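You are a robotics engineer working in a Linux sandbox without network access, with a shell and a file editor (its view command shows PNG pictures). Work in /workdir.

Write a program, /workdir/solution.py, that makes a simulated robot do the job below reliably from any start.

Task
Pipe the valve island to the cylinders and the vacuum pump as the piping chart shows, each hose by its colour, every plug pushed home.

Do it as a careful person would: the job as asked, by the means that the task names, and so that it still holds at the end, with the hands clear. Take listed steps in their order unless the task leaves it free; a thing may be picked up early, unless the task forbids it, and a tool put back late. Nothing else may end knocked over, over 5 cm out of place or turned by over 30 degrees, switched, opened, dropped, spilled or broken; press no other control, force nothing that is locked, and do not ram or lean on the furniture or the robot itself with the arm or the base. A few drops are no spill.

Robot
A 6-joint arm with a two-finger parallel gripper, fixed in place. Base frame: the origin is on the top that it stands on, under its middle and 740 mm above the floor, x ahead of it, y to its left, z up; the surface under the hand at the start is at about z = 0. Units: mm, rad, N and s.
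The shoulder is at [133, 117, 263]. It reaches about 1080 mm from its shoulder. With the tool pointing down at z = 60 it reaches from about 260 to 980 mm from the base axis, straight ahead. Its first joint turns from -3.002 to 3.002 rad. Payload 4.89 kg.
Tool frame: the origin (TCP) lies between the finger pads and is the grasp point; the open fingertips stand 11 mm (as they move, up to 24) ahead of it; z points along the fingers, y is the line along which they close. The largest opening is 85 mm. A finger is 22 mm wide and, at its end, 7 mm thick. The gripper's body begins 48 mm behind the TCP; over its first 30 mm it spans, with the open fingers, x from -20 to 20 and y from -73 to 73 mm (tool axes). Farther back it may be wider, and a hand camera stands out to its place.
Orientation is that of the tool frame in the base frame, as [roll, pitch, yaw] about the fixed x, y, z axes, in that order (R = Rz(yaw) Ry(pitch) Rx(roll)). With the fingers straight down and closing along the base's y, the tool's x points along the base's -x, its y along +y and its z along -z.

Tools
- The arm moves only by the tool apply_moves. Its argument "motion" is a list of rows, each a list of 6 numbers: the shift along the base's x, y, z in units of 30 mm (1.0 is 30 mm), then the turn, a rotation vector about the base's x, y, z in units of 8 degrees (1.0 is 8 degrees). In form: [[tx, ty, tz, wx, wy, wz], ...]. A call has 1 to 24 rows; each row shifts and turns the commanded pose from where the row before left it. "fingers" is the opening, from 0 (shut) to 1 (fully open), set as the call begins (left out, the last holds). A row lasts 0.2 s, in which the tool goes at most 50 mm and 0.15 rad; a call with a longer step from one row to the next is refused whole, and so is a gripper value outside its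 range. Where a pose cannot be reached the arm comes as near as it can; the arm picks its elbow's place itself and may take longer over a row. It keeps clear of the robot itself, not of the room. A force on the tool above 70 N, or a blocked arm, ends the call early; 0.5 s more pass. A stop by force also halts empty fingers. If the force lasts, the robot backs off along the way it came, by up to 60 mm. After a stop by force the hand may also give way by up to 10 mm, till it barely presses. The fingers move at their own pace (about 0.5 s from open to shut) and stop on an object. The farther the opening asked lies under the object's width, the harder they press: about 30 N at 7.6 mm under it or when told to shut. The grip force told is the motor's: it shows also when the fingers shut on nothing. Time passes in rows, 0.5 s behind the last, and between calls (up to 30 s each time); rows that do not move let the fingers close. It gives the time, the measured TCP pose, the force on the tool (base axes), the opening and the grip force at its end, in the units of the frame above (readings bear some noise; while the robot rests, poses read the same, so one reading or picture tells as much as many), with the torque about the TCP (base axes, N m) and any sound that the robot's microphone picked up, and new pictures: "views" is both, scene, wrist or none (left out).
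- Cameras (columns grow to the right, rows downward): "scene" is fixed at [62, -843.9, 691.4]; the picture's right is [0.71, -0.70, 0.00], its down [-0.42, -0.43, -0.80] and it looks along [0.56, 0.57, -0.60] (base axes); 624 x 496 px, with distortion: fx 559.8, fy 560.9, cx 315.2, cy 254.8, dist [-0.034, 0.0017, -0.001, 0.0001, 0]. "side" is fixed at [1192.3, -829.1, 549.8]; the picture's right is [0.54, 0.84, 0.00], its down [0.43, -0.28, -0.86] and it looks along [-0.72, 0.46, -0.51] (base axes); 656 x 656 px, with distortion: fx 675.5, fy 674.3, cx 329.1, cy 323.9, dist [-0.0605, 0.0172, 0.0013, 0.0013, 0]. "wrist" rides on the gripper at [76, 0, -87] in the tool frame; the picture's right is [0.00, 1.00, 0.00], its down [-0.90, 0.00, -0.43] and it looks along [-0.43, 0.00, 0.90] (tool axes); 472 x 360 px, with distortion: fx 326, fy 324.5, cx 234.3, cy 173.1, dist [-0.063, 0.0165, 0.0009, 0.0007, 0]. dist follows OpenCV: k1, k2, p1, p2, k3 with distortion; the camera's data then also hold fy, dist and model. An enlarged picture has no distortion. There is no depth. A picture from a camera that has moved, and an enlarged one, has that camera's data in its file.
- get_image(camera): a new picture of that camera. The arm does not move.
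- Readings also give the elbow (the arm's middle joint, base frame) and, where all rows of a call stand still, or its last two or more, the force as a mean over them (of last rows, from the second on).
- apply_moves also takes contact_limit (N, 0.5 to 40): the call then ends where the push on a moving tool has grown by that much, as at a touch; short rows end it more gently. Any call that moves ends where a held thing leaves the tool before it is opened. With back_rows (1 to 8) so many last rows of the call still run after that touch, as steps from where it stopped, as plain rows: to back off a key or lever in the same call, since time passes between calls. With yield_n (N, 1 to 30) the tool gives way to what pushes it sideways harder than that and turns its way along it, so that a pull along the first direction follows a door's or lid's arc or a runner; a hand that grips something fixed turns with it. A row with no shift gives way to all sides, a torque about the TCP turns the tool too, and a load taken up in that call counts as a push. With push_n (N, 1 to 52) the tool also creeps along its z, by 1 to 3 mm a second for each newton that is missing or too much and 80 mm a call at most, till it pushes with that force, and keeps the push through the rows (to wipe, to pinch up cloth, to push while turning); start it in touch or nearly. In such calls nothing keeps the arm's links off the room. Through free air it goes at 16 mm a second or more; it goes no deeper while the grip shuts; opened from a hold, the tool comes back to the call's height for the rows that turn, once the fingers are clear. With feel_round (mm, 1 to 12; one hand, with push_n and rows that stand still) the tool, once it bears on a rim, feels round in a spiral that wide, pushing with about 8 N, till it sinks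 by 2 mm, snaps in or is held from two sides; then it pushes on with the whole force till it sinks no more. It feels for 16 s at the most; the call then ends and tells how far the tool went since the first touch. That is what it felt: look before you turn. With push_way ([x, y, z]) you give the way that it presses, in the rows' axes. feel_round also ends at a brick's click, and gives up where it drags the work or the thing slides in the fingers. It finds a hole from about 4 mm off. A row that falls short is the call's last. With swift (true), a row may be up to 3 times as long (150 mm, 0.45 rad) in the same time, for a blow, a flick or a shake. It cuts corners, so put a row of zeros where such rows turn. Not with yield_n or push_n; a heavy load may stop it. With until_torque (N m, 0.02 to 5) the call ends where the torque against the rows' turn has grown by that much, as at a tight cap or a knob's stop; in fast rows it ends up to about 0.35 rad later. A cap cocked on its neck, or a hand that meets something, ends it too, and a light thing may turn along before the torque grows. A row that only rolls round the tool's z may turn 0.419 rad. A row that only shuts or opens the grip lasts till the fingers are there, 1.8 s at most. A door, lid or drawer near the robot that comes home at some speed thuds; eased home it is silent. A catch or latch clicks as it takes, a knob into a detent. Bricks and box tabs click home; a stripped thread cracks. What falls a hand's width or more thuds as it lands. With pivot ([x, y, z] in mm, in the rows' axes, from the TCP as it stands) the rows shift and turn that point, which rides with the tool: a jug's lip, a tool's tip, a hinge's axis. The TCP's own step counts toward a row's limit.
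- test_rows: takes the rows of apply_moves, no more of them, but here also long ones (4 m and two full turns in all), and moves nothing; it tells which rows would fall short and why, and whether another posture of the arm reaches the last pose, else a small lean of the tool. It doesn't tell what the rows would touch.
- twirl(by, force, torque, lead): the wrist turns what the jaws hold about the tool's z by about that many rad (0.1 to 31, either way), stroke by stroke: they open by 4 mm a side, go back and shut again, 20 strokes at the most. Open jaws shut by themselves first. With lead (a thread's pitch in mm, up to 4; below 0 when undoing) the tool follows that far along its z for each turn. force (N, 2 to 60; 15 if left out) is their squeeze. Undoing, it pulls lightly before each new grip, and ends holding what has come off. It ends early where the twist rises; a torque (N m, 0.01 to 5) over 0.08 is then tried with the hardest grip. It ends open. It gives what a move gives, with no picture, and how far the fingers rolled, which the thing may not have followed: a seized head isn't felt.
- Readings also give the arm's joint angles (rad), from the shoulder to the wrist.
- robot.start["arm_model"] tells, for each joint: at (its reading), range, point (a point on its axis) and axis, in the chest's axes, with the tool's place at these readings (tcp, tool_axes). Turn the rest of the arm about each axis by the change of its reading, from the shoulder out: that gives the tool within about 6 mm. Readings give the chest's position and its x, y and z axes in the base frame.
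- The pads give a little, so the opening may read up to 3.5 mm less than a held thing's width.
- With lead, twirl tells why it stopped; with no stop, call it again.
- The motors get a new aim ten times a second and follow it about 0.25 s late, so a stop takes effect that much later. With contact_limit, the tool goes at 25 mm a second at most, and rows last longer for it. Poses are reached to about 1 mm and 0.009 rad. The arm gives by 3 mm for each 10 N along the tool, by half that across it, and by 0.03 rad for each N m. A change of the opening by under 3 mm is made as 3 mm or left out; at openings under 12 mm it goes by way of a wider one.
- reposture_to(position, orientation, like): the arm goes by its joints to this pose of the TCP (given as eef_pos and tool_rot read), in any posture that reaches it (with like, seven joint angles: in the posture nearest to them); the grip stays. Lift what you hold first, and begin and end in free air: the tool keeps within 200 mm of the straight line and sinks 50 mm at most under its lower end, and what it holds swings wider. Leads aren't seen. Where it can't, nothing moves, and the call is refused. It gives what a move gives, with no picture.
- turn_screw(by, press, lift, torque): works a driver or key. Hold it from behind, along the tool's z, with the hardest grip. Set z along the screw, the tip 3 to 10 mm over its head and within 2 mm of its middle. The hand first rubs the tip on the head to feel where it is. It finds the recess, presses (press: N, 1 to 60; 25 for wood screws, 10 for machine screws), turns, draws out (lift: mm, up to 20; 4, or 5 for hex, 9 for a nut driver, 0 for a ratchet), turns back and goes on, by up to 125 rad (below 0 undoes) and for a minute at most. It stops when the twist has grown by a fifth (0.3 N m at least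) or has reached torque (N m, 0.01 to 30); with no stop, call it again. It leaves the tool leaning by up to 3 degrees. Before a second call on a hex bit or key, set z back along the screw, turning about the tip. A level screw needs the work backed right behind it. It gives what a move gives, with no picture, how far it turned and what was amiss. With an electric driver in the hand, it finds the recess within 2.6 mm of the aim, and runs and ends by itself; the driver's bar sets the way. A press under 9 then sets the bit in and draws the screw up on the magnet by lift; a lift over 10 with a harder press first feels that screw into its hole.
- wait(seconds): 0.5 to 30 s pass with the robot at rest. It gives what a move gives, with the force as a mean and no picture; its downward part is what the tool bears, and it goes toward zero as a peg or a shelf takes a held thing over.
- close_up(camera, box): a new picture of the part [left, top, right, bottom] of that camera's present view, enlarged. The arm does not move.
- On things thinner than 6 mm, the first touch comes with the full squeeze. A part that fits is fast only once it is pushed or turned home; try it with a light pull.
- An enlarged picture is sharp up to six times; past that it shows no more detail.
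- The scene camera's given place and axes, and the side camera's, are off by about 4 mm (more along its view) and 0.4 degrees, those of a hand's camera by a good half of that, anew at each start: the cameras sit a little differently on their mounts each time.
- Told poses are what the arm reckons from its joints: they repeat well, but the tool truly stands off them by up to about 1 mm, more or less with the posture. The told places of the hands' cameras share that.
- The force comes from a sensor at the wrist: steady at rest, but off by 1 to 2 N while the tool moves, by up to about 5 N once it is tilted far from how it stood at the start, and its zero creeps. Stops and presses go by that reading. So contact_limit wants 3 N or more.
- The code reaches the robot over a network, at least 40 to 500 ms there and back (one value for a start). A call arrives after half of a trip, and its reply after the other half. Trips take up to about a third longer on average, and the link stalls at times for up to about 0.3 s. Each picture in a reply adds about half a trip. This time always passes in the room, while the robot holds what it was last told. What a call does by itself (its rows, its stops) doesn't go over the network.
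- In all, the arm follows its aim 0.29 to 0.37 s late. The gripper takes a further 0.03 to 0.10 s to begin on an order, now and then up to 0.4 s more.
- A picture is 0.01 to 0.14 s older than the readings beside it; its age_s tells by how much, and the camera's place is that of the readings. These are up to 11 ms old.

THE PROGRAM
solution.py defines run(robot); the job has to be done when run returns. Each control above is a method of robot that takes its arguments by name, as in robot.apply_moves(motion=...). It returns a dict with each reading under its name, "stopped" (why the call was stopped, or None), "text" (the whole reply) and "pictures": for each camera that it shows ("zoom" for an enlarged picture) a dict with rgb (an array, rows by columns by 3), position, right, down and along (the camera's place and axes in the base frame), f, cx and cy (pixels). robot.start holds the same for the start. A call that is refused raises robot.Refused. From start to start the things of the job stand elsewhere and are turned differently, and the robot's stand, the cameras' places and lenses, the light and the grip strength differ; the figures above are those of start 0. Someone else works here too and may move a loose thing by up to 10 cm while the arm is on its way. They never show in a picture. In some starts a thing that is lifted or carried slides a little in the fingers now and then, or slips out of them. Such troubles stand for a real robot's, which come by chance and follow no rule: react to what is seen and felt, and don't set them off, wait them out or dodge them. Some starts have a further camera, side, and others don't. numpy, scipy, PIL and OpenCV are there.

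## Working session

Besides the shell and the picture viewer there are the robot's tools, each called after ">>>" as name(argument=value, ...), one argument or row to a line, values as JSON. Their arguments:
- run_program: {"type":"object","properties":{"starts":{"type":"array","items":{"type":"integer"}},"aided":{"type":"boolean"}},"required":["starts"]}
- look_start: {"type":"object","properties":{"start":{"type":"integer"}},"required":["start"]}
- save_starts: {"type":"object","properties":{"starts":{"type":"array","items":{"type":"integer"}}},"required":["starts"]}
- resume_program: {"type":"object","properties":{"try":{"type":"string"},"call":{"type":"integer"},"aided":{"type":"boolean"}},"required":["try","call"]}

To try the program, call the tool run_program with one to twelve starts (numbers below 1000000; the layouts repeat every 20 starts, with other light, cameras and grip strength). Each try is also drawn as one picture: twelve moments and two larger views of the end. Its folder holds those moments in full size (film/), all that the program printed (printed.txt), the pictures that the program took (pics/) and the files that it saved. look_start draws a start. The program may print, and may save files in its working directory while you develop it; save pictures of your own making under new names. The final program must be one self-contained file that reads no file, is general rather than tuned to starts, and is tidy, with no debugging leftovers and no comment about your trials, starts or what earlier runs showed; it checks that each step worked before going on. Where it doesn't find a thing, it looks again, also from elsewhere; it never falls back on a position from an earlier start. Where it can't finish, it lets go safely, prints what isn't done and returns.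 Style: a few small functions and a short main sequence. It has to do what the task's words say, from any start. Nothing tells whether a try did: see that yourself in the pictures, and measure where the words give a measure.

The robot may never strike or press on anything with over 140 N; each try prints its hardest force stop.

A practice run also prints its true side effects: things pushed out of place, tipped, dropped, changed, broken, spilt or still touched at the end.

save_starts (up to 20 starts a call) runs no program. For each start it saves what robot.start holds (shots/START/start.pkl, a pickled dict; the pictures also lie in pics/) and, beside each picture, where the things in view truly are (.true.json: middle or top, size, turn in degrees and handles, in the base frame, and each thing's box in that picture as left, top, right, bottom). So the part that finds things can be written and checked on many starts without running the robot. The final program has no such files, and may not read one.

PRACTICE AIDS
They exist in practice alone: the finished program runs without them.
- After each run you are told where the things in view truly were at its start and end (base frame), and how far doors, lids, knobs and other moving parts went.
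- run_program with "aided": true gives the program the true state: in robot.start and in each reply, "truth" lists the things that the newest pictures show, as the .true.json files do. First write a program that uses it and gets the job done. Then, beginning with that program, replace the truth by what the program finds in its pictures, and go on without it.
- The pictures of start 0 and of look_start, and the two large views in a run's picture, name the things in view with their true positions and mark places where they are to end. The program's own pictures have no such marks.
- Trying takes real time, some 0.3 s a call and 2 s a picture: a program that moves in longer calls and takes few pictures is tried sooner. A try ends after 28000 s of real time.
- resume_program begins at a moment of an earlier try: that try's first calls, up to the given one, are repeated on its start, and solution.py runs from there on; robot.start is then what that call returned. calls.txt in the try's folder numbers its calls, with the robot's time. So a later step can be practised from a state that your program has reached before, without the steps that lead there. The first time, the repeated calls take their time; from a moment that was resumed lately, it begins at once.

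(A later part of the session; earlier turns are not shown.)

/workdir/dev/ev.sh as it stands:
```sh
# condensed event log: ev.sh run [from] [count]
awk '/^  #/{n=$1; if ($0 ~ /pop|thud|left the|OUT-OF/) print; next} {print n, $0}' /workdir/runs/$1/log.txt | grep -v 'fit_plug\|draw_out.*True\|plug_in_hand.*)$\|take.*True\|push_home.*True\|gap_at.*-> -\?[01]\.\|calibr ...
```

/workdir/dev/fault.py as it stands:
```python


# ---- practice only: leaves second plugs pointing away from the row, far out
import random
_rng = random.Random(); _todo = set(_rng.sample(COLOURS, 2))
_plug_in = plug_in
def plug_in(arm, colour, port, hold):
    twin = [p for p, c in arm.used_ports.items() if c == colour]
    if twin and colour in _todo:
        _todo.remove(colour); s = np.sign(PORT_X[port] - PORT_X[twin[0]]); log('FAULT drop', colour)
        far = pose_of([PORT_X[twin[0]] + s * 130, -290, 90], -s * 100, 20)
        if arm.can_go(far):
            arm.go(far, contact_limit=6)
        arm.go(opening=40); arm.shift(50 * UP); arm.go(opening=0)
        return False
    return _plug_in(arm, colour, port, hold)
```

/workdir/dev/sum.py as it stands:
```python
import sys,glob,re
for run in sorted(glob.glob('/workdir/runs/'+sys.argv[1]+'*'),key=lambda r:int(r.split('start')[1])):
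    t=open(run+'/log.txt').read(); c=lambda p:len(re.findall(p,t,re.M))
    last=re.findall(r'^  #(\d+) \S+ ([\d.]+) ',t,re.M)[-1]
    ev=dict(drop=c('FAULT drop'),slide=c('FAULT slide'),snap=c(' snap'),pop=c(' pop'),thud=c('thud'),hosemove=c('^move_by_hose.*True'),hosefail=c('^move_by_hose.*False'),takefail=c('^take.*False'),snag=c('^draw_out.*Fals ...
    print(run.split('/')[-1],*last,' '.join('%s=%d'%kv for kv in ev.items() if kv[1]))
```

>>> run_program(
  starts=[101,104,114],
  aided=true,
)

```text
start 101: the program ran to its end; ended at 4187 s after 1694 calls; force stops 0; side effects: none; picture: runs/014_start101/film.png
truly, at the start (base frame, mm): blue air hose middle [189.0, -409.0, 4.0]; blue hose plug middle [212.0, -289.0, 9.0], turned -30.0 degrees; blue hose plug middle [281.0, -329.0, 9.0], turned -30.0 degrees; red air hose middle [343.0, -362.0, 4.0]; red hose plug middle [311.0, -244.0, 9.0], turned -4.0 degrees; red hose plug middle [391.0, -249.0, 9.0], turned -4.0 degrees; green air hose middle [516.0, -389.0, 4.0]; green hose plug middle [521.0, -267.0, 9.0], turned -21.0 degrees; green hose plug middle [596.0, -296.0, 9.0], turned -21.0 degrees; yellow air hose middle [731.0, -398.0, 4.0]; yellow hose plug middle [682.0, -286.0, 9.0], turned 5.0 degrees; yellow hose plug middle [762.0, -279.0, 9.0], turned 5.0 degrees; black air hose middle [856.0, -373.0, 4.0]; black hose plug middle [821.0, -256.0, 9.0], turned -2.0 degrees; black hose plug middle [901.0, -259.0, 9.0], turned -2.0 degrees; piping chart middle [509.0, 56.0, 133.0], turned -4.0 degrees
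truly, at the end (base frame, mm): blue air hose middle [349.0, -486.0, -60.0]; blue hose plug middle [349.0, -486.0, -236.0], turned 110.0 degrees; blue hose plug middle [294.0, -349.0, 10.0], turned -5.0 degrees; red air hose middle [298.0, -335.0, 23.0]; red hose plug middle [280.0, -202.0, 50.0], turned 0.0 degrees; red hose plug middle [384.0, -251.0, 9.0], turned -22.0 degrees; green air hose middle [619.0, -288.0, 37.0]; green hose plug middle [506.0, -202.0, 50.0], turned 2.0 degrees; green hose plug middle [641.0, -203.0, 50.0], turned 3.0 degrees; yellow air hose middle [606.0, -291.0, 37.0]; yellow hose plug middle [461.0, -202.0, 50.0], turned 3.0 degrees; yellow hose plug middle [730.0, -202.0, 50.0], turned -1.0 degrees; black air hose middle [682.0, -300.0, 35.0]; black hose plug middle [551.0, -202.0, 50.0], turned 3.0 degrees; black hose plug middle [799.0, -202.0, 50.0], turned -2.0 degrees; piping chart middle [509.0, 56.0, 133.0], turned -4.0 degrees
Not done: no plug is seen home in A, B, 1, 2, 3, 4, 5, C, E

start 104: the program ran to its end; ended at 549 s after 252 calls; force stops 0; side effects: none; picture: runs/014_start104/film.png
truly, at the start (base frame, mm): blue air hose middle [244.0, -497.0, 4.0]; blue hose plug middle [170.0, -399.0, 9.0], turned 18.0 degrees; blue hose plug middle [246.0, -375.0, 9.0], turned 18.0 degrees; red air hose middle [408.0, -482.0, 4.0]; red hose plug middle [340.0, -381.0, 9.0], turned 15.0 degrees; red hose plug middle [417.0, -360.0, 9.0], turned 15.0 degrees; green air hose middle [565.0, -457.0, 4.0]; green hose plug middle [504.0, -358.0, 9.0], turned 20.0 degrees; green hose plug middle [579.0, -331.0, 9.0], turned 19.0 degrees; yellow air hose middle [664.0, -508.0, 4.0]; yellow hose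 plug middle [601.0, -403.0, 9.0], turned 12.0 degrees; yellow hose plug middle [680.0, -387.0, 9.0], turned 12.0 degrees; black air hose middle [795.0, -429.0, 4.0]; black hose plug middle [774.0, -308.0, 9.0], turned -9.0 degrees; black hose plug middle [853.0, -321.0, 9.0], turned -9.0 degrees
truly, at the end (base frame, mm): blue air hose middle [343.0, -355.0, 34.0]; blue hose plug middle [230.0, -252.0, 50.0], turned 1.0 degrees; blue hose plug middle [455.0, -252.0, 50.0], turned 0.0 degrees; red air hose middle [359.0, -364.0, 26.0]; red hose plug middle [310.0, -253.0, 50.0], turned -1.0 degrees; red hose plug middle [410.0, -252.0, 49.0], turned 0.0 degrees; green air hose middle [600.0, -361.0, 27.0]; green hose plug middle [545.0, -252.0, 50.0], turned 0.0 degrees; green hose plug middle [680.0, -252.0, 50.0], turned 0.0 degrees; yellow air hose middle [625.0, -349.0, 32.0]; yellow hose plug middle [500.0, -252.0, 50.0], turned 1.0 degrees; yellow hose plug middle [750.0, -252.0, 50.0], turned -1.0 degrees; black air hose middle [709.0, -353.0, 36.0]; black hose plug middle [590.0, -252.0, 50.0], turned 1.0 degrees; black hose plug middle [830.0, -252.0, 50.0], turned -1.0 degrees; piping chart middle [484.0, 0.0, 133.0], turned -4.0 degrees

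start 114: the program ran to its end; ended at 593 s after 228 calls; force stops 0; side effects: none; picture: runs/014_start114/film.png
truly, at the start (base frame, mm): blue air hose middle [210.0, -520.0, 4.0]; blue hose plug middle [220.0, -398.0, 9.0], turned -24.0 degrees; blue hose plug middle [293.0, -430.0, 9.0], turned -24.0 degrees; red air hose middle [333.0, -469.0, 4.0]; red hose plug middle [365.0, -350.0, 9.0], turned -35.0 degrees; red hose plug middle [430.0, -396.0, 9.0], turned -35.0 degrees; green air hose middle [536.0, -471.0, 4.0]; green hose plug middle [552.0, -349.0, 9.0], turned -27.0 degrees; green hose plug middle [624.0, -385.0, 9.0], turned -27.0 degrees; yellow air hose middle [751.0, -462.0, 4.0]; yellow hose plug middle [701.0, -350.0, 9.0], turned 5.0 degrees; yellow hose plug middle [780.0, -343.0, 9.0], turned 5.0 degrees; black air hose middle [852.0, -477.0, 4.0]; black hose plug middle [861.0, -355.0, 9.0], turned -23.0 degrees; black hose plug middle [935.0, -386.0, 9.0], turned -23.0 degrees; piping chart middle [618.0, -40.0, 133.0], turned 0.0 degrees
truly, at the end (base frame, mm): blue air hose middle [394.0, -405.0, 34.0]; blue hose plug middle [280.0, -302.0, 50.0], turned 1.0 degrees; blue hose plug middle [505.0, -302.0, 50.0], turned 0.0 degrees; red air hose middle [413.0, -414.0, 27.0]; red hose plug middle [360.0, -302.0, 50.0], turned 1.0 degrees; red hose plug middle [460.0, -302.0, 50.0], turned 0.0 degrees; green air hose middle [661.0, -413.0, 26.0]; green hose plug middle [595.0, -302.0, 50.0], turned 0.0 degrees; green hose plug middle [730.0, -302.0, 50.0], turned 0.0 degrees; yellow air hose middle [675.0, -399.0, 31.0]; yellow hose plug middle [550.0, -302.0, 50.0], turned 0.0 degrees; yellow hose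 plug middle [800.0, -302.0, 50.0], turned -1.0 degrees; black air hose middle [759.0, -403.0, 37.0]; black hose plug middle [640.0, -302.0, 50.0], turned 0.0 degrees; black hose plug middle [880.0, -302.0, 50.0], turned -1.0 degrees; piping chart middle [618.0, -40.0, 133.0], turned 0.0 degrees
```

```bash
cd /workdir && python dev/sum.py 014; cat runs/014*/printed.txt; for r in 101 104 114; do echo $r; sh dev/ev.sh 014_start$r | grep -A9 FAULT | cut -c1-90; done
```

```text
014_start101 1694 4186.7 drop=2 snap=7 thud=1 hosemove=17 hosefail=3 takefail=1 snag=1 miss=137 infail=34 press=3 insp=6 unseen=3 nogap=62
014_start104 252 549.4 drop=2 snap=10 hosemove=1 takefail=1 insp=1
014_start114 228 592.5 drop=2 snap=10 insp=1
Not done: no plug is seen home in A, B, 1, 2, 3, 4, 5, C, E
101
#39 FAULT drop green
 #42 fetch/plug_in 107 [ 49 -290 89 100 20 -0] F [0.3, 1.5, 0] w 40 thud 
#48 look ((green [ 37 -140] 58.17 0.98 1.76 0.00))
#48    grip ([ 47 -146 26 58 30 0 ] 29)
#62 plug_in (green 4 ) -> True
#62 == (red (B 1))
#66 look ((red [-148 -57] -4.13 0.99 1.51 0.00))
#66    grip ([-149 -68 26 -4 30 0 ] 29)
#77 push_home (B [-190 -26 67 0 29 -0 ]) -> False
#81 push_home (B [-189 -25 67 0 28 0 ]) -> False
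--
#635 FAULT drop blue
#644 look ((blue [-81 -53 9] 27.30 0.98 1.58 0.00))
#644    grip ([-75 -63 26 27 30 0 ] 29)
#670 press_from_behind (A 7) -> None
#670 plug_in (blue A ) -> True
#672 gap_at (A blue) -> None
#674 gap_at (A blue) -> None
#676 gap_at (2 blue) -> None
#678 gap_at (2 blue) -> None
#680 inspect (.) -> {'3', '4', 'C'}
104
#39 FAULT drop green
#48 look ((green [ 27 -264] 105.70 0.97 -1.18 0.00))
#48    grip ([ 38 -261 26 105 30 0 ] 29)
#62 plug_in (green 4 ) -> True
#62 == (red (B 1))
#66 look ((red [-159 -142] 14.59 0.98 1.70 0.00))
#66    grip ([-156 -154 26 14 30 0 ] 29)
#80 plug_in (red B ) -> True
#84 look ((red [-55 -87] -38.47 0.99 2.10 0.00))
#84    grip ([-63 -96 26 -38 30 0 ] 29)
--
#162 FAULT drop blue
#171 look ((blue [-194 -185] 71.48 0.98 1.11 0.00))
#171    grip None
#171    hosegrip ([-108 -212 25 71 10 0 ] 71.48 [0 0 0])
#182 put_down ([ -64 -136 28 50 10 0 ]) -> None
#182    hosemove True
#186 look ((blue [-171 -60] 27.15 0.98 1.09 0.00))
#186    grip ([-165 -70 26 27 30 0 ] 23)
#191 take ([-165 -70 26 27 30 0 ] 23 (17 20.50)) -> False
#195 look ((blue [-171 -60] 27.00 0.98 0.61 0.00))
114
#39 FAULT drop green
#48 look ((green [ 33 -262] 100.77 0.99 1.60 0.00))
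#48    grip ([ 44 -260 26 100 30 0 ] 29)
#62 plug_in (green 4 ) -> True
#62 == (red (B 1))
#66 look ((red [-121 -107] -35.66 0.99 1.25 0.00))
#66    grip ([-127 -116 26 -35 30 0 ] 29)
#80 plug_in (red 1 ) -> True
#84 look ((red [-193 -46] 16.20 0.98 1.22 0.00))
#84    grip ([-190 -57 26 16 30 0 ] 29)
--
#198 FAULT drop black
#207 look ((black [ 244 -143] -61.80 0.97 0.90 0.00))
#207    grip ([ 234 -149 26 -61 30 0 ] 29)
#221 plug_in (black E ) -> True
#227 inspect (.) -> {'3', '5', 'C', '2', 'A', '1', 'D', 'E', '4', 'B'}
#228 cpu 80.884598662
```

```bash
cd /workdir; ls; ls runs | tail -20; head -60 runs/014_start101/log.txt; cat dev/p2_row.py
```

```text
dev
log.txt
pics
runs
shots
solution.py
start0
tmp
011_start52
011_start53
011_start56
012_start60
012_start63
012_start66
012_start70
012_start74
012_start75
012_start77
012_start78
013_start81
013_start82
013_start84
013_start89
013_start91
013_start99
014_start101
014_start104
014_start114
guess_row (.) -> ([ 502.  -207.8    0. ] 0.82)
  #1 run/find_ports 5.0 [  -0.2 -170.1  350.     0.1   30.1    0. ] F [-0.5, 1.0, 1.7] w 85.1   
  #3 find_ports/look_at 8.5 [   0.5 -131.   188.9   -0.1   59.8    0.3] F [-0.2, 1.5, 3.7] w 85.1   
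centre_on_rings (. .) -> True
calibrate (. ({..})) -> True
   frame [467.08, -195.59, 0.15] mount [0.01, 1.76, 3.94, 0.12, -1.57, 0.27]
  #5 find_ports/look_at 12.2 [ 36.1 -92.5 118.8  35.   50.   -0.2] F [0.3, 3.1, 3.7] w 85.1   
  #7 find_ports/look_at 16.0 [   0.8 -103.    96.4    0.1   30.1    0.1] F [-0.7, 0.5, 1.8] w 85.1   
  #9 find_ports/look_at 20.2 [-48.3 -89.1 112.4 -44.9  55.    0. ] F [-1.3, -1.2, 1.8] w 85.1   
calibrate (. ({..} {..} {..} {..})) -> True
   frame [461.78, -190.31, -0.3] mount [0.9, -2.23, 1.71, 0.14, -0.29, -0.07]
  #11 read_chart/look_at 24.6 [ -0.1 -38.8 307.7  -0.5  64.9   0. ] F [-1.1, 1.6, 3.4] w 85.1   
read_chart (.) -> {A:blue B:red 1:red 2:blue 3:yellow 4:green 5:black C:green D:yellow E:black}
== (. green (4 C))
  #13 survey/look_at 28.4 [ 112.3 -216.3  215.8    0.3   29.9    0.2] F [-0.5, 1.5, 1.8] w 85.1   
survey (. green (4 C) ()) -> (((green [ 136.3 -107.1    9. ] -20 0.96 0.00 -90) C) ((green [ 62. -78.   9.] -20 0.95 0.00 15) 4))
  #15 look_closely/look_at 33.5 [ 117.1 -160.6  100.4  -20.1   30.    -0.1] F [-0.7, -0.5, 1.7] w 85.1   
fit_plug (. [ 134.7 -106.6    9. ]) -> ([ 135.3 -108.     8.8] [-1.2  1.5] 0.54)
fit_plug (. [ 134.3 -108.3   20. ]) -> ([ 135.2 -108.2    9.7] [-1.4  0.7] 0.50)
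fit_plug (. [ 133.9 -110.    31. ]) -> ([ 135.4 -111.5   24.2] [ 1.1 -8.4] 0.30)
fit_plug (. [ 133.6 -111.7   42. ]) -> ([ 135.3 -114.9   41.3] [  3. -17.] 0.25)
look_closely (. (green [ 136.3 -107.1    9. ] -20 0.96 0.00 -90)) -> (. (green [ 135.3 -108.     9. ] -21.22 0.97 1.51 0.00))
plan_body_grip (. . (green [ 135.3 -108.     9. ] -21.22 0.97 1.51 0.00) 25) -> ([ 131.2 -118.7   26.9  -21.2   30.     0. ] 29)
  #18 fetch/take 41.5 [ 131.3 -118.6   90.4  -21.1   29.9   -0. ] F [-1.3, -0.4, 1.3] w 28.8   
  #19 fetch/take 45.5 [ 131.2 -118.6   26.6  -21.1   30.    -0. ] F [-1.3, 0.2, 2.0] w 28.8   
  #20 fetch/take 47.1 [ 131.2 -118.8   26.5  -21.1   30.    -0. ] F [-0.9, -0.1, 2.2] w 18.8   
take (. [ 131.2 -118.7   26.9  -21.2   30.     0. ] 29 (17 20.50)) -> True
  #21 fetch/draw_out 51.5 [ 131.1 -118.6   98.   -21.1   30.3    0.3] F [-0.5, 0.2, 0.8] w 18.8   
draw_out (. [0 0 0]) -> True
  #23 plug_in/plug_in 56.8 [180.  -81.5  83.   -0.2  30.   -0.1] F [-0.7, 0.2, 1.4] w 18.8   
fit_plug (. [180.  -70.   65.5]) -> ([181.5 -70.4  66.2] [-0.7 -0.8] 0.57)
plug_in_hand (. . green ([ 1.3 -0.  20.9] [..])) -> ([ 1.3  0.  20.1] [..])
  #25 plug_in/push_home 61.1 [179.7 -44.5  67.    0.8  29.5  -0.4] F [-0.5, 0.6, 1.5] w 18.8   
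  #26 plug_in/push_home 63.1 [180.3 -30.7  67.7   1.   28.7   0.1] F [-3.4, -4.8, 3.2] w 18.8   
  #27 plug_in/push_home 66.2 [180.1 -24.   67.9   0.9  28.5   0.4] F [-0.4, -1.6, 2.8] w 18.8 stopped in row 10: the force on the tool snap 
  #28 plug_in/push_home 67.8 [180.8 -23.9  66.7   0.8  29.2   0.1] F [-0.5, 0.9, 1.6] w 28.3   
  #29 plug_in/push_home 69.6 [181.  -45.8 106.3   0.9  29.1  -0. ] F [-0.6, 1.1, 0.8] w 28.3   
push_home (. C [180.1 -25.5  66.9   0.7  29.3  -0. ]) -> True
plug_in (. green C ([ 1.3 -0.  20.9] [..])) -> True
  #31 survey/look_at 73.2 [  45.4 -216.4  215.6   -0.4   29.9    0.4] F [-0.2, 0.9, 1.9] w 85.1   
survey (. green (4) ()) -> (((green [ 55.1 -64.5   9. ] 28 0.95 0.00 9) 4))
  #33 look_closely/look_at 78.2 [  81.8 -114.9  100.4   28.1   30.1   -0.3] F [-0.5, 1.4, 2.6] w 85.1   
fit_plug (. [ 55.6 -65.3   9. ]) -> ([ 56.6 -65.2   8.9] [-1.4  1.5] 0.49)
fit_plug (. [ 56.4 -66.9  20. ]) -> ([ 56.7 -65.3   9.1] [-1.4  1.2] 0.45)
fit_plug (. [ 57.2 -68.4  31. ]) -> ([ 59.7 -69.2  27.9] [ 0.2 -4.4] 0.29)
fit_plug (. [ 58. -70.  42.]) -> ([ 60.3 -73.1  42.4] [-1.5 -8.2] 0.29)
look_closely (. (green [ 55.1 -64.5   9. ] 28 0.95 0.00 9)) -> (. (green [ 56.6 -65.2   9. ] 26.59 0.97 1.46 0.00))
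plan_body_grip (. . (green [ 56.6 -65.2   9. ] 26.59 0.97 1.46 0.00) 25) -> ([ 61.8 -75.5  26.9  26.6  30.    0. ] 29)
  #36 fetch/take 85.6 [ 62.  -75.   90.3  26.6  29.8   0.2] F [-0.3, 1.0, 1.8] w 29.1   
  #37 fetch/take 89.7 [ 61.6 -75.7  26.4  26.6  30.3   0.2] F [-0.3, 1.7, 2.2] w 29.1   
  #38 fetch/take 91.2 [ 61.6 -75.7  26.4  26.6  30.3   0.2] F [-0.6, 1.6, 2.7] w 18.8   
take (. [ 61.8 -75.5  26.9  26.6  30.    0. ] 29 (17 20.50)) -> True
  #39 fetch/draw_out 95.6 [ 61.9 -82.3  98.4  26.6  30.4   0.2] F [-0.6, 1.3, 1.2] w 18.8   
draw_out (. [ 0.  -6.8  0. ]) -> True
FAULT drop green
  #41 fetch/plug_in 105.9 [  49.6 -290.5   89.9  100.    20.    -0.2] F [0.1, 1.6, 0.6] w 18.8   
  #42 fetch/plug_in 107.4 [  49.5 -290.6   89.8  100.    20.    -0.2] F [0.3, 1.5, 0.7] w 40.3  thud 
  #43 fetch/plug_in 109.0 [  49.5 -290.5  139.5  100.    20.    -0.2] F [-0.3, 0.7, 0.3] w 40.3   
  #44 fetch/plug_in 110.5 [  49.5 -290.4  139.4  100.    20.    -0.2] F [-0.5, 1.2, 0.3] w 0.0   
  #46 survey/look_at 116.1 [  44.7 -216.   216.8   -0.1   29.7   -0.2] F [-0.6, 0.1, 1.7] w 85.1   

# ---------------------------------------------------------------- finding the ports

def guess_row(view):
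    """The frame (x, y, yaw) at which the blocks' colours best fit a picture, and the fit from 0 to 1."""
    rgb = cv2.GaussianBlur(view.rgb, (0, 0), 1)
    level = rgb.mean(2) / np.percentile(rgb.mean(2), 90)
    navy = ((rgb[..., 2] - rgb[..., 0]) / (rgb.sum(2) + 30) > 0.08) & (level < 0.5)
    heights = (10, 35, 80)
    expected = [(navy, grid(np.linspace(-114, 114, 9), 0, heights)),
                (~navy & (level < 0.42), grid((-304, -255, -205, -156, 151, 215, 279, 306, 354), 0, heights)),
                (level > 0.55, np.vstack([grid(range(-300, 360, 50), -25, 0), grid(range(-90, 91, 45), 20, 107)]))]
    expected = [(cv2.GaussianBlur(np.float32(mask), (0, 0), 1.5), points.reshape(-1, 3)) for mask, points in expected]

    def best_near(frame, step, yaws):
        shifts = grid(np.arange(-6, 7) * step, np.arange(-6, 7) * step, 0).reshape(-1, 1, 3) + [*frame[:2], 0]
        fits = np.array([np.mean([view.sample(shifts + points @ turn(frame[2] + yaw).T, mask).mean(1)
                                  for mask, points in expected], 0) for yaw in yaws])
        i, j = np.unravel_index(fits.argmax(), fits.shape)
        return np.append(shifts[j, 0, :2], frame[2] + yaws[i]), fits[i, j]

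    density = cv2.GaussianBlur(np.float32(navy), (0, 0), 8)
    guesses = [(np.zeros(3), 0.0)]
    for row, column in np.argwhere((density == cv2.dilate(density, np.ones((41, 41)))) & (density > 0.2))[:40]:
        frame = view.at_height((column, row), PORT_Z) * [1, 1, 0]
        if np.linalg.norm(frame) < 1100:
            for step, yaws in ((15, range(-180, 180, 5)), (4, range(-5, 6)), (1, np.linspace(-1, 1, 7))):
                frame, fit = best_near(frame, step, yaws)
            guesses.append((frame, fit))
    return max(guesses, key=lambda guess: guess[1])


def ring_match(view, port, span):
    """Places on the face within span of a port, and how well a port's ring fits at each."""
    steps = np.arange(-span - 12, span + 12.1, 0.5)
    face = port_place(port) + grid(steps, 0, steps)
    radius = np.hypot(*np.mgrid[-24:25, -24:25]) / 2
    ring = cv2.GaussianBlur(np.float32((radius > 4.9) & (radius < 8.5)), (0, 0), 1.2)
    match = cv2.matchTemplate(view.sample(face).min(2), ring, cv2.TM_CCOEFF_NORMED)
    seen = cv2.erode(view.sample(face, np.ones(view.rgb.shape[:2], np.float32)), np.ones((41, 41)))
    return face[24:-24, 24:-24], match * (seen[24:-24, 24:-24] > 0.99)


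def find_ring(view, port, span=8):
    """The pixel at the middle of a port's ring, or None."""
    places, match = ring_match(view, port, span)
    if match.max() < 0.7:
        return None
    weights = np.maximum(match - 0.9 * match.max(), 0)
    return view.project(np.tensordot(weights, places, 2) / weights.sum())


def centre_on_rings(arm, view):
    """Shifts the frame onto the pattern of rings; tells whether the picture shows that pattern."""
    matches = {port: ring_match(view, port, 60) for port in 'B12345C'}
    votes = sum(cv2.dilate(np.maximum(match - 0.5, 0), np.ones((13, 13))) for _, match in matches.values())
    votes = cv2.GaussianBlur(votes, (0, 0), 3)
    place = matches['3'][0].reshape(-1, 3)[votes.argmax()]
    arm.frame[:2] += (turn(arm.frame[2]) @ view.at_height(view.project(place), PORT_Z))[:2]
    return votes.max() > 1.0


def calibrate(arm, pictures):
    """Fits the row's frame and the hand camera's mount error to the rings; tells whether they agree."""
    for span in (12, 5):
        views = [View(picture, arm.frame, arm.mount_error) for picture in pictures]
        rings = [{port: find_ring(view, port, span) for port in PORT_X} for view in views]
        rings = [{port: pixel for port, pixel in found.items() if pixel is not None} for found in rings]
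        if min(map(len, rings)) < 3:
            return False

        def misfit(values):
            views = [View(picture, values[:3], values[3:]) for picture in pictures]
            errors = [(view.project(port_place(port)) - pixel) / 0.4
                      for view, found in zip(views, rings) for port, pixel in found.items()]
            return np.concatenate(errors + [values[3:6] / 2.5, values[6:] / 0.3])

        fit = least_squares(misfit, np.append(arm.frame, arm.mount_error), loss='soft_l1')
        arm.frame, arm.mount_error = fit.x[:3], fit.x[3:]
    return np.median(abs(fit.fun)) < 2


def room_views(arm):
    """Views in the base frame: those of the fixed cameras, then the hand camera's from around the base."""
    for camera in ('scene', 'side'):
        if camera in arm.robot.start['pictures']:
            yield View(arm.robot.start['pictures'][camera])
    for bearing in (-35, -60, -10, 15, 40):
        arm.frame = np.zeros(3)
        arm.go(*arm.way_to(pose_of(turn(bearing) @ [620, 0, 420], tilt=45), 350), views='both')
        yield from (View(picture) for picture in arm.reply['pictures'].values())


def find_ports(arm):
    """Sets the arm's frame to the row of ports."""
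    for view in room_views(arm):
        frame, fit = guess_row(view)
        if fit < 0.65:
            continue
        arm.frame, arm.mount_error = frame, np.zeros(6)
        arm.go(*arm.way_to(pose_of([0, -170, 350]), 350))
        first = arm.look_at(port_place('3'), 300, tilt=60)
        if centre_on_rings(arm, first) and calibrate(arm, [first.picture]):
            others = [arm.look_at(port_place('3') - [0, before, 0], distance, yaw, tilt) for before, distance, yaw, tilt
                      in ((40, 200, 35, 50), (70, 160, 0, 30), (40, 200, -45, 55))]
            if calibrate(arm, [view.picture for view in [first] + others]):
                return
    raise Unfinished('the ports were not found')
```

```bash
cd /workdir; cat dev/p1_core.py; cat dev/debug.py; cat dev/build.sh
```

```text
"""Pipes the valve island to the cylinders and the vacuum pump.

Lengths are in mm and angles in degrees. Once the row of blocks is found, all
places are in its frame: the origin on the table under port 3, x along the row,
y into the ports and z up.
"""
from collections import namedtuple
from itertools import product

import cv2
import numpy as np
from scipy.optimize import least_squares, minimize
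from scipy.spatial.transform import Rotation

# The parts' dimensions.
PORT_X = {'A': -270, 'B': -190, '1': -90, '2': -45, '3': 0, '4': 45, '5': 90,
          'C': 180, 'D': 250, 'E': 330}
PORT_Z = 50.0
BODY_HALF, BODY_RADIUS, STEM, CHAMFER, FERRULE = 14.0, 9.0, 13.0, 1.5, 8.0
HOME_Y = -14.5          # the middle of a plug's body when it is home
DOUBTFUL = 0.9          # a plug that seems this much farther out is pressed once more
LOOSE = 2.7             # and one this much farther out is surely not home
HOSE_SPAN = 200         # a plug is dragged along once its twin is this far to the side
HANGING_Z = 35          # about the height at which a hose hangs in front of its port

UP = np.array([0.0, 0.0, 1.0])
FULL_OPENING = 85.0
BASE_RADIUS = 230       # what looks black this near the arm's axis is its own foot


class Unfinished(Exception):
    """A step could not be done."""


# ---------------------------------------------------------------- geometry

def turn(yaw=0.0, tilt=0.0, roll=0.0):
    """Tilt about x, then roll about y, then yaw about z."""
    return Rotation.from_euler('ZYX', [yaw, roll, tilt], degrees=True).as_matrix()


def tool_axes(yaw=0.0, tilt=30.0, roll=0.0):
    """The tool pointing down, camera toward the heading, fingers tilted toward it."""
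    return turn(yaw, tilt, roll) @ np.array([[0, 1, 0], [1, 0, 0], [0, 0, -1.0]])


def angles_of(axes):
    """The yaw, tilt and roll that give these tool axes."""
    yaw, roll, tilt = Rotation.from_matrix(axes @ tool_axes(tilt=0).T).as_euler('ZYX', degrees=True)
    return yaw, tilt, roll


def grid(xs, ys, zs):
    """Points indexed by z, y and x; axes of length one are dropped."""
    z, y, x = np.meshgrid(zs, ys, xs, indexing='ij')
    return np.stack([x, y, z], -1).squeeze().astype(float)


def port_place(port):
    return np.array([PORT_X[port], 0.0, PORT_Z])


class View:
    """A picture and its camera, placed in the given frame."""

    def __init__(self, picture, frame=(0, 0, 0), mount_error=np.zeros(6)):
        self.picture = picture
        self.rgb = np.asarray(picture['rgb'], np.float32)
        axes = np.array([picture['right'], picture['down'], picture['along']], float)
        position = picture['position'] + mount_error[:3] @ axes
        self.position = (position - [frame[0], frame[1], 0]) @ turn(frame[2])
        self.axes = Rotation.from_rotvec(mount_error[3:], degrees=True).as_matrix() @ axes @ turn(frame[2])
        self.focal = np.array([picture['f'], picture.get('fy', picture['f'])])
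        self.middle = np.array([picture['cx'], picture['cy']])
        self.dist = np.array(picture.get('dist', np.zeros(5)), float)

    def project(self, points):
        local = (np.asarray(points) - self.position) @ self.axes.T
        depth = np.maximum(local[..., 2], 1.0)
        x, y = np.clip(local[..., 0] / depth, -2, 2), np.clip(local[..., 1] / depth, -2, 2)
        k1, k2, p1, p2, k3 = self.dist
        r2 = x * x + y * y
        radial = 1 + r2 * (k1 + r2 * (k2 + r2 * k3))
        bent = [x * radial + 2 * p1 * x * y + p2 * (r2 + 2 * x * x),
                y * radial + 2 * p2 * x * y + p1 * (r2 + 2 * y * y)]
        return np.stack(bent, -1) * self.focal + self.middle

    def at_height(self, pixel, z):
        """The point at height z that a pixel shows."""
        bent = (np.asarray(pixel, float) - self.middle) / self.focal
        ray = np.append(cv2.undistortPoints(bent.reshape(1, 1, 2), np.eye(3), self.dist), 1) @ self.axes
        return self.position + ray * (z - self.position[2]) / ray[2]

    def sample(self, points, image=None):
        """The image's values at a two-dimensional array of points; 0 outside of it."""
        pixels = self.project(points).astype(np.float32)
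        return cv2.remap(self.rgb if image is None else image, pixels, None, cv2.INTER_LINEAR)


def pose_of(position, yaw=0.0, tilt=30.0, roll=0.0):
    return np.array([*position, yaw, tilt, roll], float)


def shifted(pose, by):
    return pose + np.append(by, np.zeros(3))


def hand_is_clear(pose, opening, used_ports=()):
    """Whether the hand keeps off the blocks and the chart, and from under the plugs in used ports."""
    half = opening / 2
    tips, joints, knuckles = (grid(np.linspace(-x, x, 4), (-y, y), z) for x, y, z in
                              ((11, half + 7, 23), (12, half + 13, -15), (20, min(half + 45, 73), -48)))
    parts = [np.linspace(tips, joints, 5), np.linspace(joints, knuckles, 5),
             grid((-40, 0, 40), (-45, 45), (-80, -160)),
             grid((68, 98), (-14, 14), (-84, -114)), grid(-58, (-22, 22), (-72, -108))]
    x, y, z = (pose[:3] + np.vstack([part.reshape(-1, 3) for part in parts]) @ tool_axes(*pose[3:]).T).T
    meets = (x > -314) & (x < 364) & (y > 0) & (z < 124) | (y > 95) & (z < 285)
    for port in used_ports:
        meets |= (abs(x - PORT_X[port]) < 12) & (y > -42) & (z < 62)
    return not meets.any()


# ---------------------------------------------------------------- the arm

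class Arm:
    """The robot's controls and readings in the row's frame. A pose is x, y, z, yaw, tilt, roll."""

    def __init__(self, robot):
        self.robot, self.reply = robot, robot.start
        self.frame, self.mount_error = np.zeros(3), np.zeros(6)
        self.sounds, self.side_errors, self.used_ports = '', [], {}
        self.camera = (self.view().position - self.pose[:3]) @ tool_axes(*self.pose[3:])
        self.camera_axes = self.view().axes @ tool_axes(*self.pose[3:])

    @property
    def pose(self):
        axes = turn(-self.frame[2]) @ Rotation.from_euler('xyz', self.reply['tool_rot']).as_matrix()
        return pose_of((np.array(self.reply['eef_pos']) - [*self.frame[:2], 0]) @ turn(self.frame[2]), *angles_of(axes))

    @property
    def width(self):
        return self.reply['width']

    @property
    def holds_plug(self):
        return 16.5 < self.width < 20.5

    def in_base(self, point):
        return turn(self.frame[2]) @ point + [*self.frame[:2], 0]

    def reaches(self, pose):
        """Whether a pose leaves the elbow bent and the last joint inside its range."""
        axes = turn(self.frame[2]) @ tool_axes(*pose[3:])
        wrist = self.in_base(pose[:3]) - 242 * axes[:, 2] - [60, 0, 263]
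        swing = np.arctan2(wrist[1], wrist[0]) - np.arcsin(min(1, 134 / np.hypot(*wrist[:2])))
        across = np.array([-np.sin(swing), np.cos(swing), 0])
        link = np.cross(axes[:, 2], across)
        link /= np.linalg.norm(link)
        stretch = np.linalg.norm(wrist - 134 * across - 100 * link)
        return 140 < stretch < 805 and link @ axes[:, 0] < np.cos(np.radians(12))

    def rows(self, poses, pace, swing):
        """The rows that lead through poses, by at most pace mm and swing degrees each."""
        way = [self.pose]
        for pose in poses:
            gap = pose - way[-1]
            count = int(max(np.linalg.norm(gap[:3]) / pace, abs(gap[3:]).sum() / swing)) + 1
            way += list(np.linspace(way[-1], pose, count + 1)[1:])
        to_base = turn(self.frame[2])
        twists = [Rotation.from_matrix(turn(*b[3:]) @ turn(*a[3:]).T).as_rotvec(degrees=True) for a, b in zip(way, way[1:])]
        return np.hstack([np.diff(way, axis=0)[:, :3] @ to_base.T / 30, twists @ to_base.T / 8]).tolist()

    def can_go(self, *poses):
        return all(map(self.reaches, poses[-2:])) and 'short' not in self.robot.test_rows(motion=self.rows(poses, 300, 45))['text']

    def go(self, *poses, pace=40.0, opening=None, **options):
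        """Goes through poses, if any, and settles; tells whether nothing stopped it."""
        rows = (self.rows(poses, pace, 8) if poses else []) + [[0.0] * 6]
        if opening is not None:
            options['fingers'] = opening / FULL_OPENING
        views = options.pop('views', 'none')
        while rows:
            self.reply = self.robot.apply_moves(motion=rows[:24], views='none' if rows[24:] else views, **options)
            self.sounds += str(self.reply.get('heard', ''))
            if self.reply['stopped'] or 'out of reach' in self.reply['text']:
                return False
            rows = rows[24:]
        return True

    def shift(self, by, **options):
        return self.go(shifted(self.pose, by), **options)

    def way_to(self, pose, height=110.0):
        """The way to a pose by a height at which the hand passes over the hoses."""
        return [shifted(end, max(0, height - end[2]) * UP) for end in (self.pose, pose)] + [pose]

    def view(self):
        """The hand camera's picture of the last move, or a new one."""
        pictures = self.reply.get('pictures') or self.robot.get_image(camera='wrist')['pictures']
        return View(pictures['wrist'], self.frame, self.mount_error)

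    def close_up(self, view, points):
        """A new, enlarged picture of the part of a hand camera's view that holds the points."""
        pixels = np.clip(view.project(points).reshape(-1, 2), 0, view.rgb.shape[1::-1])
        box = [int(value) for value in (*pixels.min(0), *pixels.max(0))]
        return View(self.robot.close_up(camera='wrist', box=box)['pictures']['zoom'], self.frame, self.mount_error)

    def look_at(self, target, distance, yaw=0.0, tilt=30.0):
        """Aims the empty hand's camera at a point, turned as near to yaw as the arm reaches; else it only rises."""
        for roll, swerve in product((0, -15, 15, -30, -45), (0, -20, 20, -40, 40, -60, 60, -85, 85, -120)):
            angles = np.clip(yaw + swerve, -100, 100), tilt, roll
            pose = pose_of(target - tool_axes(*angles) @ (self.camera + distance * self.camera_axes[2]), *angles)
            if hand_is_clear(pose, FULL_OPENING) and self.can_go(*self.way_to(pose)):
                break
        else:
            pose = self.way_to(pose, 200)[0]
        self.go(*self.way_to(pose), opening=FULL_OPENING, views='wrist')
        return self.view()



# ---- development wrapper
import pickle, time, traceback
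def log(*a):
    with open('log.txt', 'a') as f: print(*a, file=f)
np.set_printoptions(precision=1, suppress=True, linewidth=200)
class Spy:
    def __init__(s, robot):
        s._r = robot; s.start = robot.start; s.Refused = robot.Refused; s.n = 0; s.arm = None; s.truth = robot.start.get('truth')
    def __getattr__(s, name):
        def call(**kw):
            r = getattr(s._r, name)(**kw); s.n += 1
            who = [f.name for f in traceback.extract_stack()[:-1] if f.name not in ('g', 'go', 'shift', 'view', '<listcomp>', '<genexpr>', 'can_go')][-2:]
            if r.get('truth'): s.truth = r['truth']
            if name == 'test_rows':
                if 'short' in r['text']: log('  #%d' % s.n, '/'.join(who), 'TEST', r['text'][:160].replace('\n', ' '))
            elif 'eef_pos' in r:
                old, s.arm.reply = s.arm.reply, r; p = s.arm.pose; s.arm.reply = old
                log('  #%d' % s.n, '/'.join(who), r['time'], p, 'F', r['contact_force'], 'w', r['width'], (r['stopped'] or '')[:40], r.get('heard', ''), 'OUT-OF-REACH' if 'out of reach' in r['text'] else '')
            for c, pic in (r.get('pictures') or {}).items():
                d = dict(pic); d['rgb'] = cv2.imencode('.png', d['rgb'])[1]
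                rr = r if 'eef_pos' in r else s.arm.reply
                pickle.dump(dict(pic=d, frame=s.arm.frame.copy(), mount=s.arm.mount_error.copy(), used=dict(s.arm.used_ports), who=who, truth=r.get('truth'), reply={k: rr[k] for k in ('eef_pos', 'tool_rot', 'width', 'contact_force')}), open('v%03d_%s.pkl' % (s.n, c), 'wb'))
            return r
        return call
_init = Arm.__init__
def _spy_init(self, robot):
    robot.arm = self; _init(self, robot)
Arm.__init__ = _spy_init
def _short(x):
    if isinstance(x, (Arm, View, TableMap)): return '.'
    if isinstance(x, np.ndarray) and x.size > 6: return '[..]'
    if isinstance(x, (float, np.floating)): return '%.2f' % x
    if isinstance(x, (tuple, list)): return '(' + ' '.join(_short(v) for v in x[:6]) + ')' if len(x) < 8 else '(..)'
    if isinstance(x, dict): return '{..}' if 'rgb' in x else '{' + ' '.join('%s:%s' % (k, _short(v)) for k, v in x.items()) + '}'
    return str(x)[:80]
def _trace(name):
    owner = TableMap if hasattr(TableMap, name) else None
    f = getattr(owner, name) if owner else globals().get(name)
    if f is None: return
    def g(*a, **k):
        if name == 'connect': log('==', _short(a))
        try: r = f(*a, **k)
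        except Exception as e:
            log(name, _short(a), 'RAISED', repr(e)); raise
        if name == 'areas' and traceback.extract_stack()[-2].name != 'plan_body_grip': return r
        if name != 'connect': log(name, _short(a[:2] if name == 'fit_plug' else a[4:] if name == 'areas' else a), '->', _short(r))
        if name == 'calibrate': log('   frame', np.round(a[0].frame, 2).tolist(), 'mount', np.round(a[0].mount_error, 2).tolist())
        return r
    if owner: setattr(owner, name, g)
    else: globals()[name] = g
for _n in 'guess_row centre_on_rings calibrate read_chart survey look_closely plan_body_grip plan_hose_grip take draw_out put_down move_by_hose fit_plug plug_in_hand push_home plug_in gap_at press_from_behind inspect connect'.split(): _trace(_n)
_run = run
def run(robot):
    t = time.process_time()
    _run(Spy(robot)); log('cpu', time.process_time() - t)
cd /workdir/dev; cat p1_core.py p2_row.py p3_plugs.py p4_act.py > lib.py
case "$1" in final) cp lib.py ../solution.py;; fault) cat lib.py debug.py fault.py > ../solution.py;; *) cat lib.py debug.py > ../solution.py;; esac
cd ..; python -c "import solution" && wc -l solution.py
```

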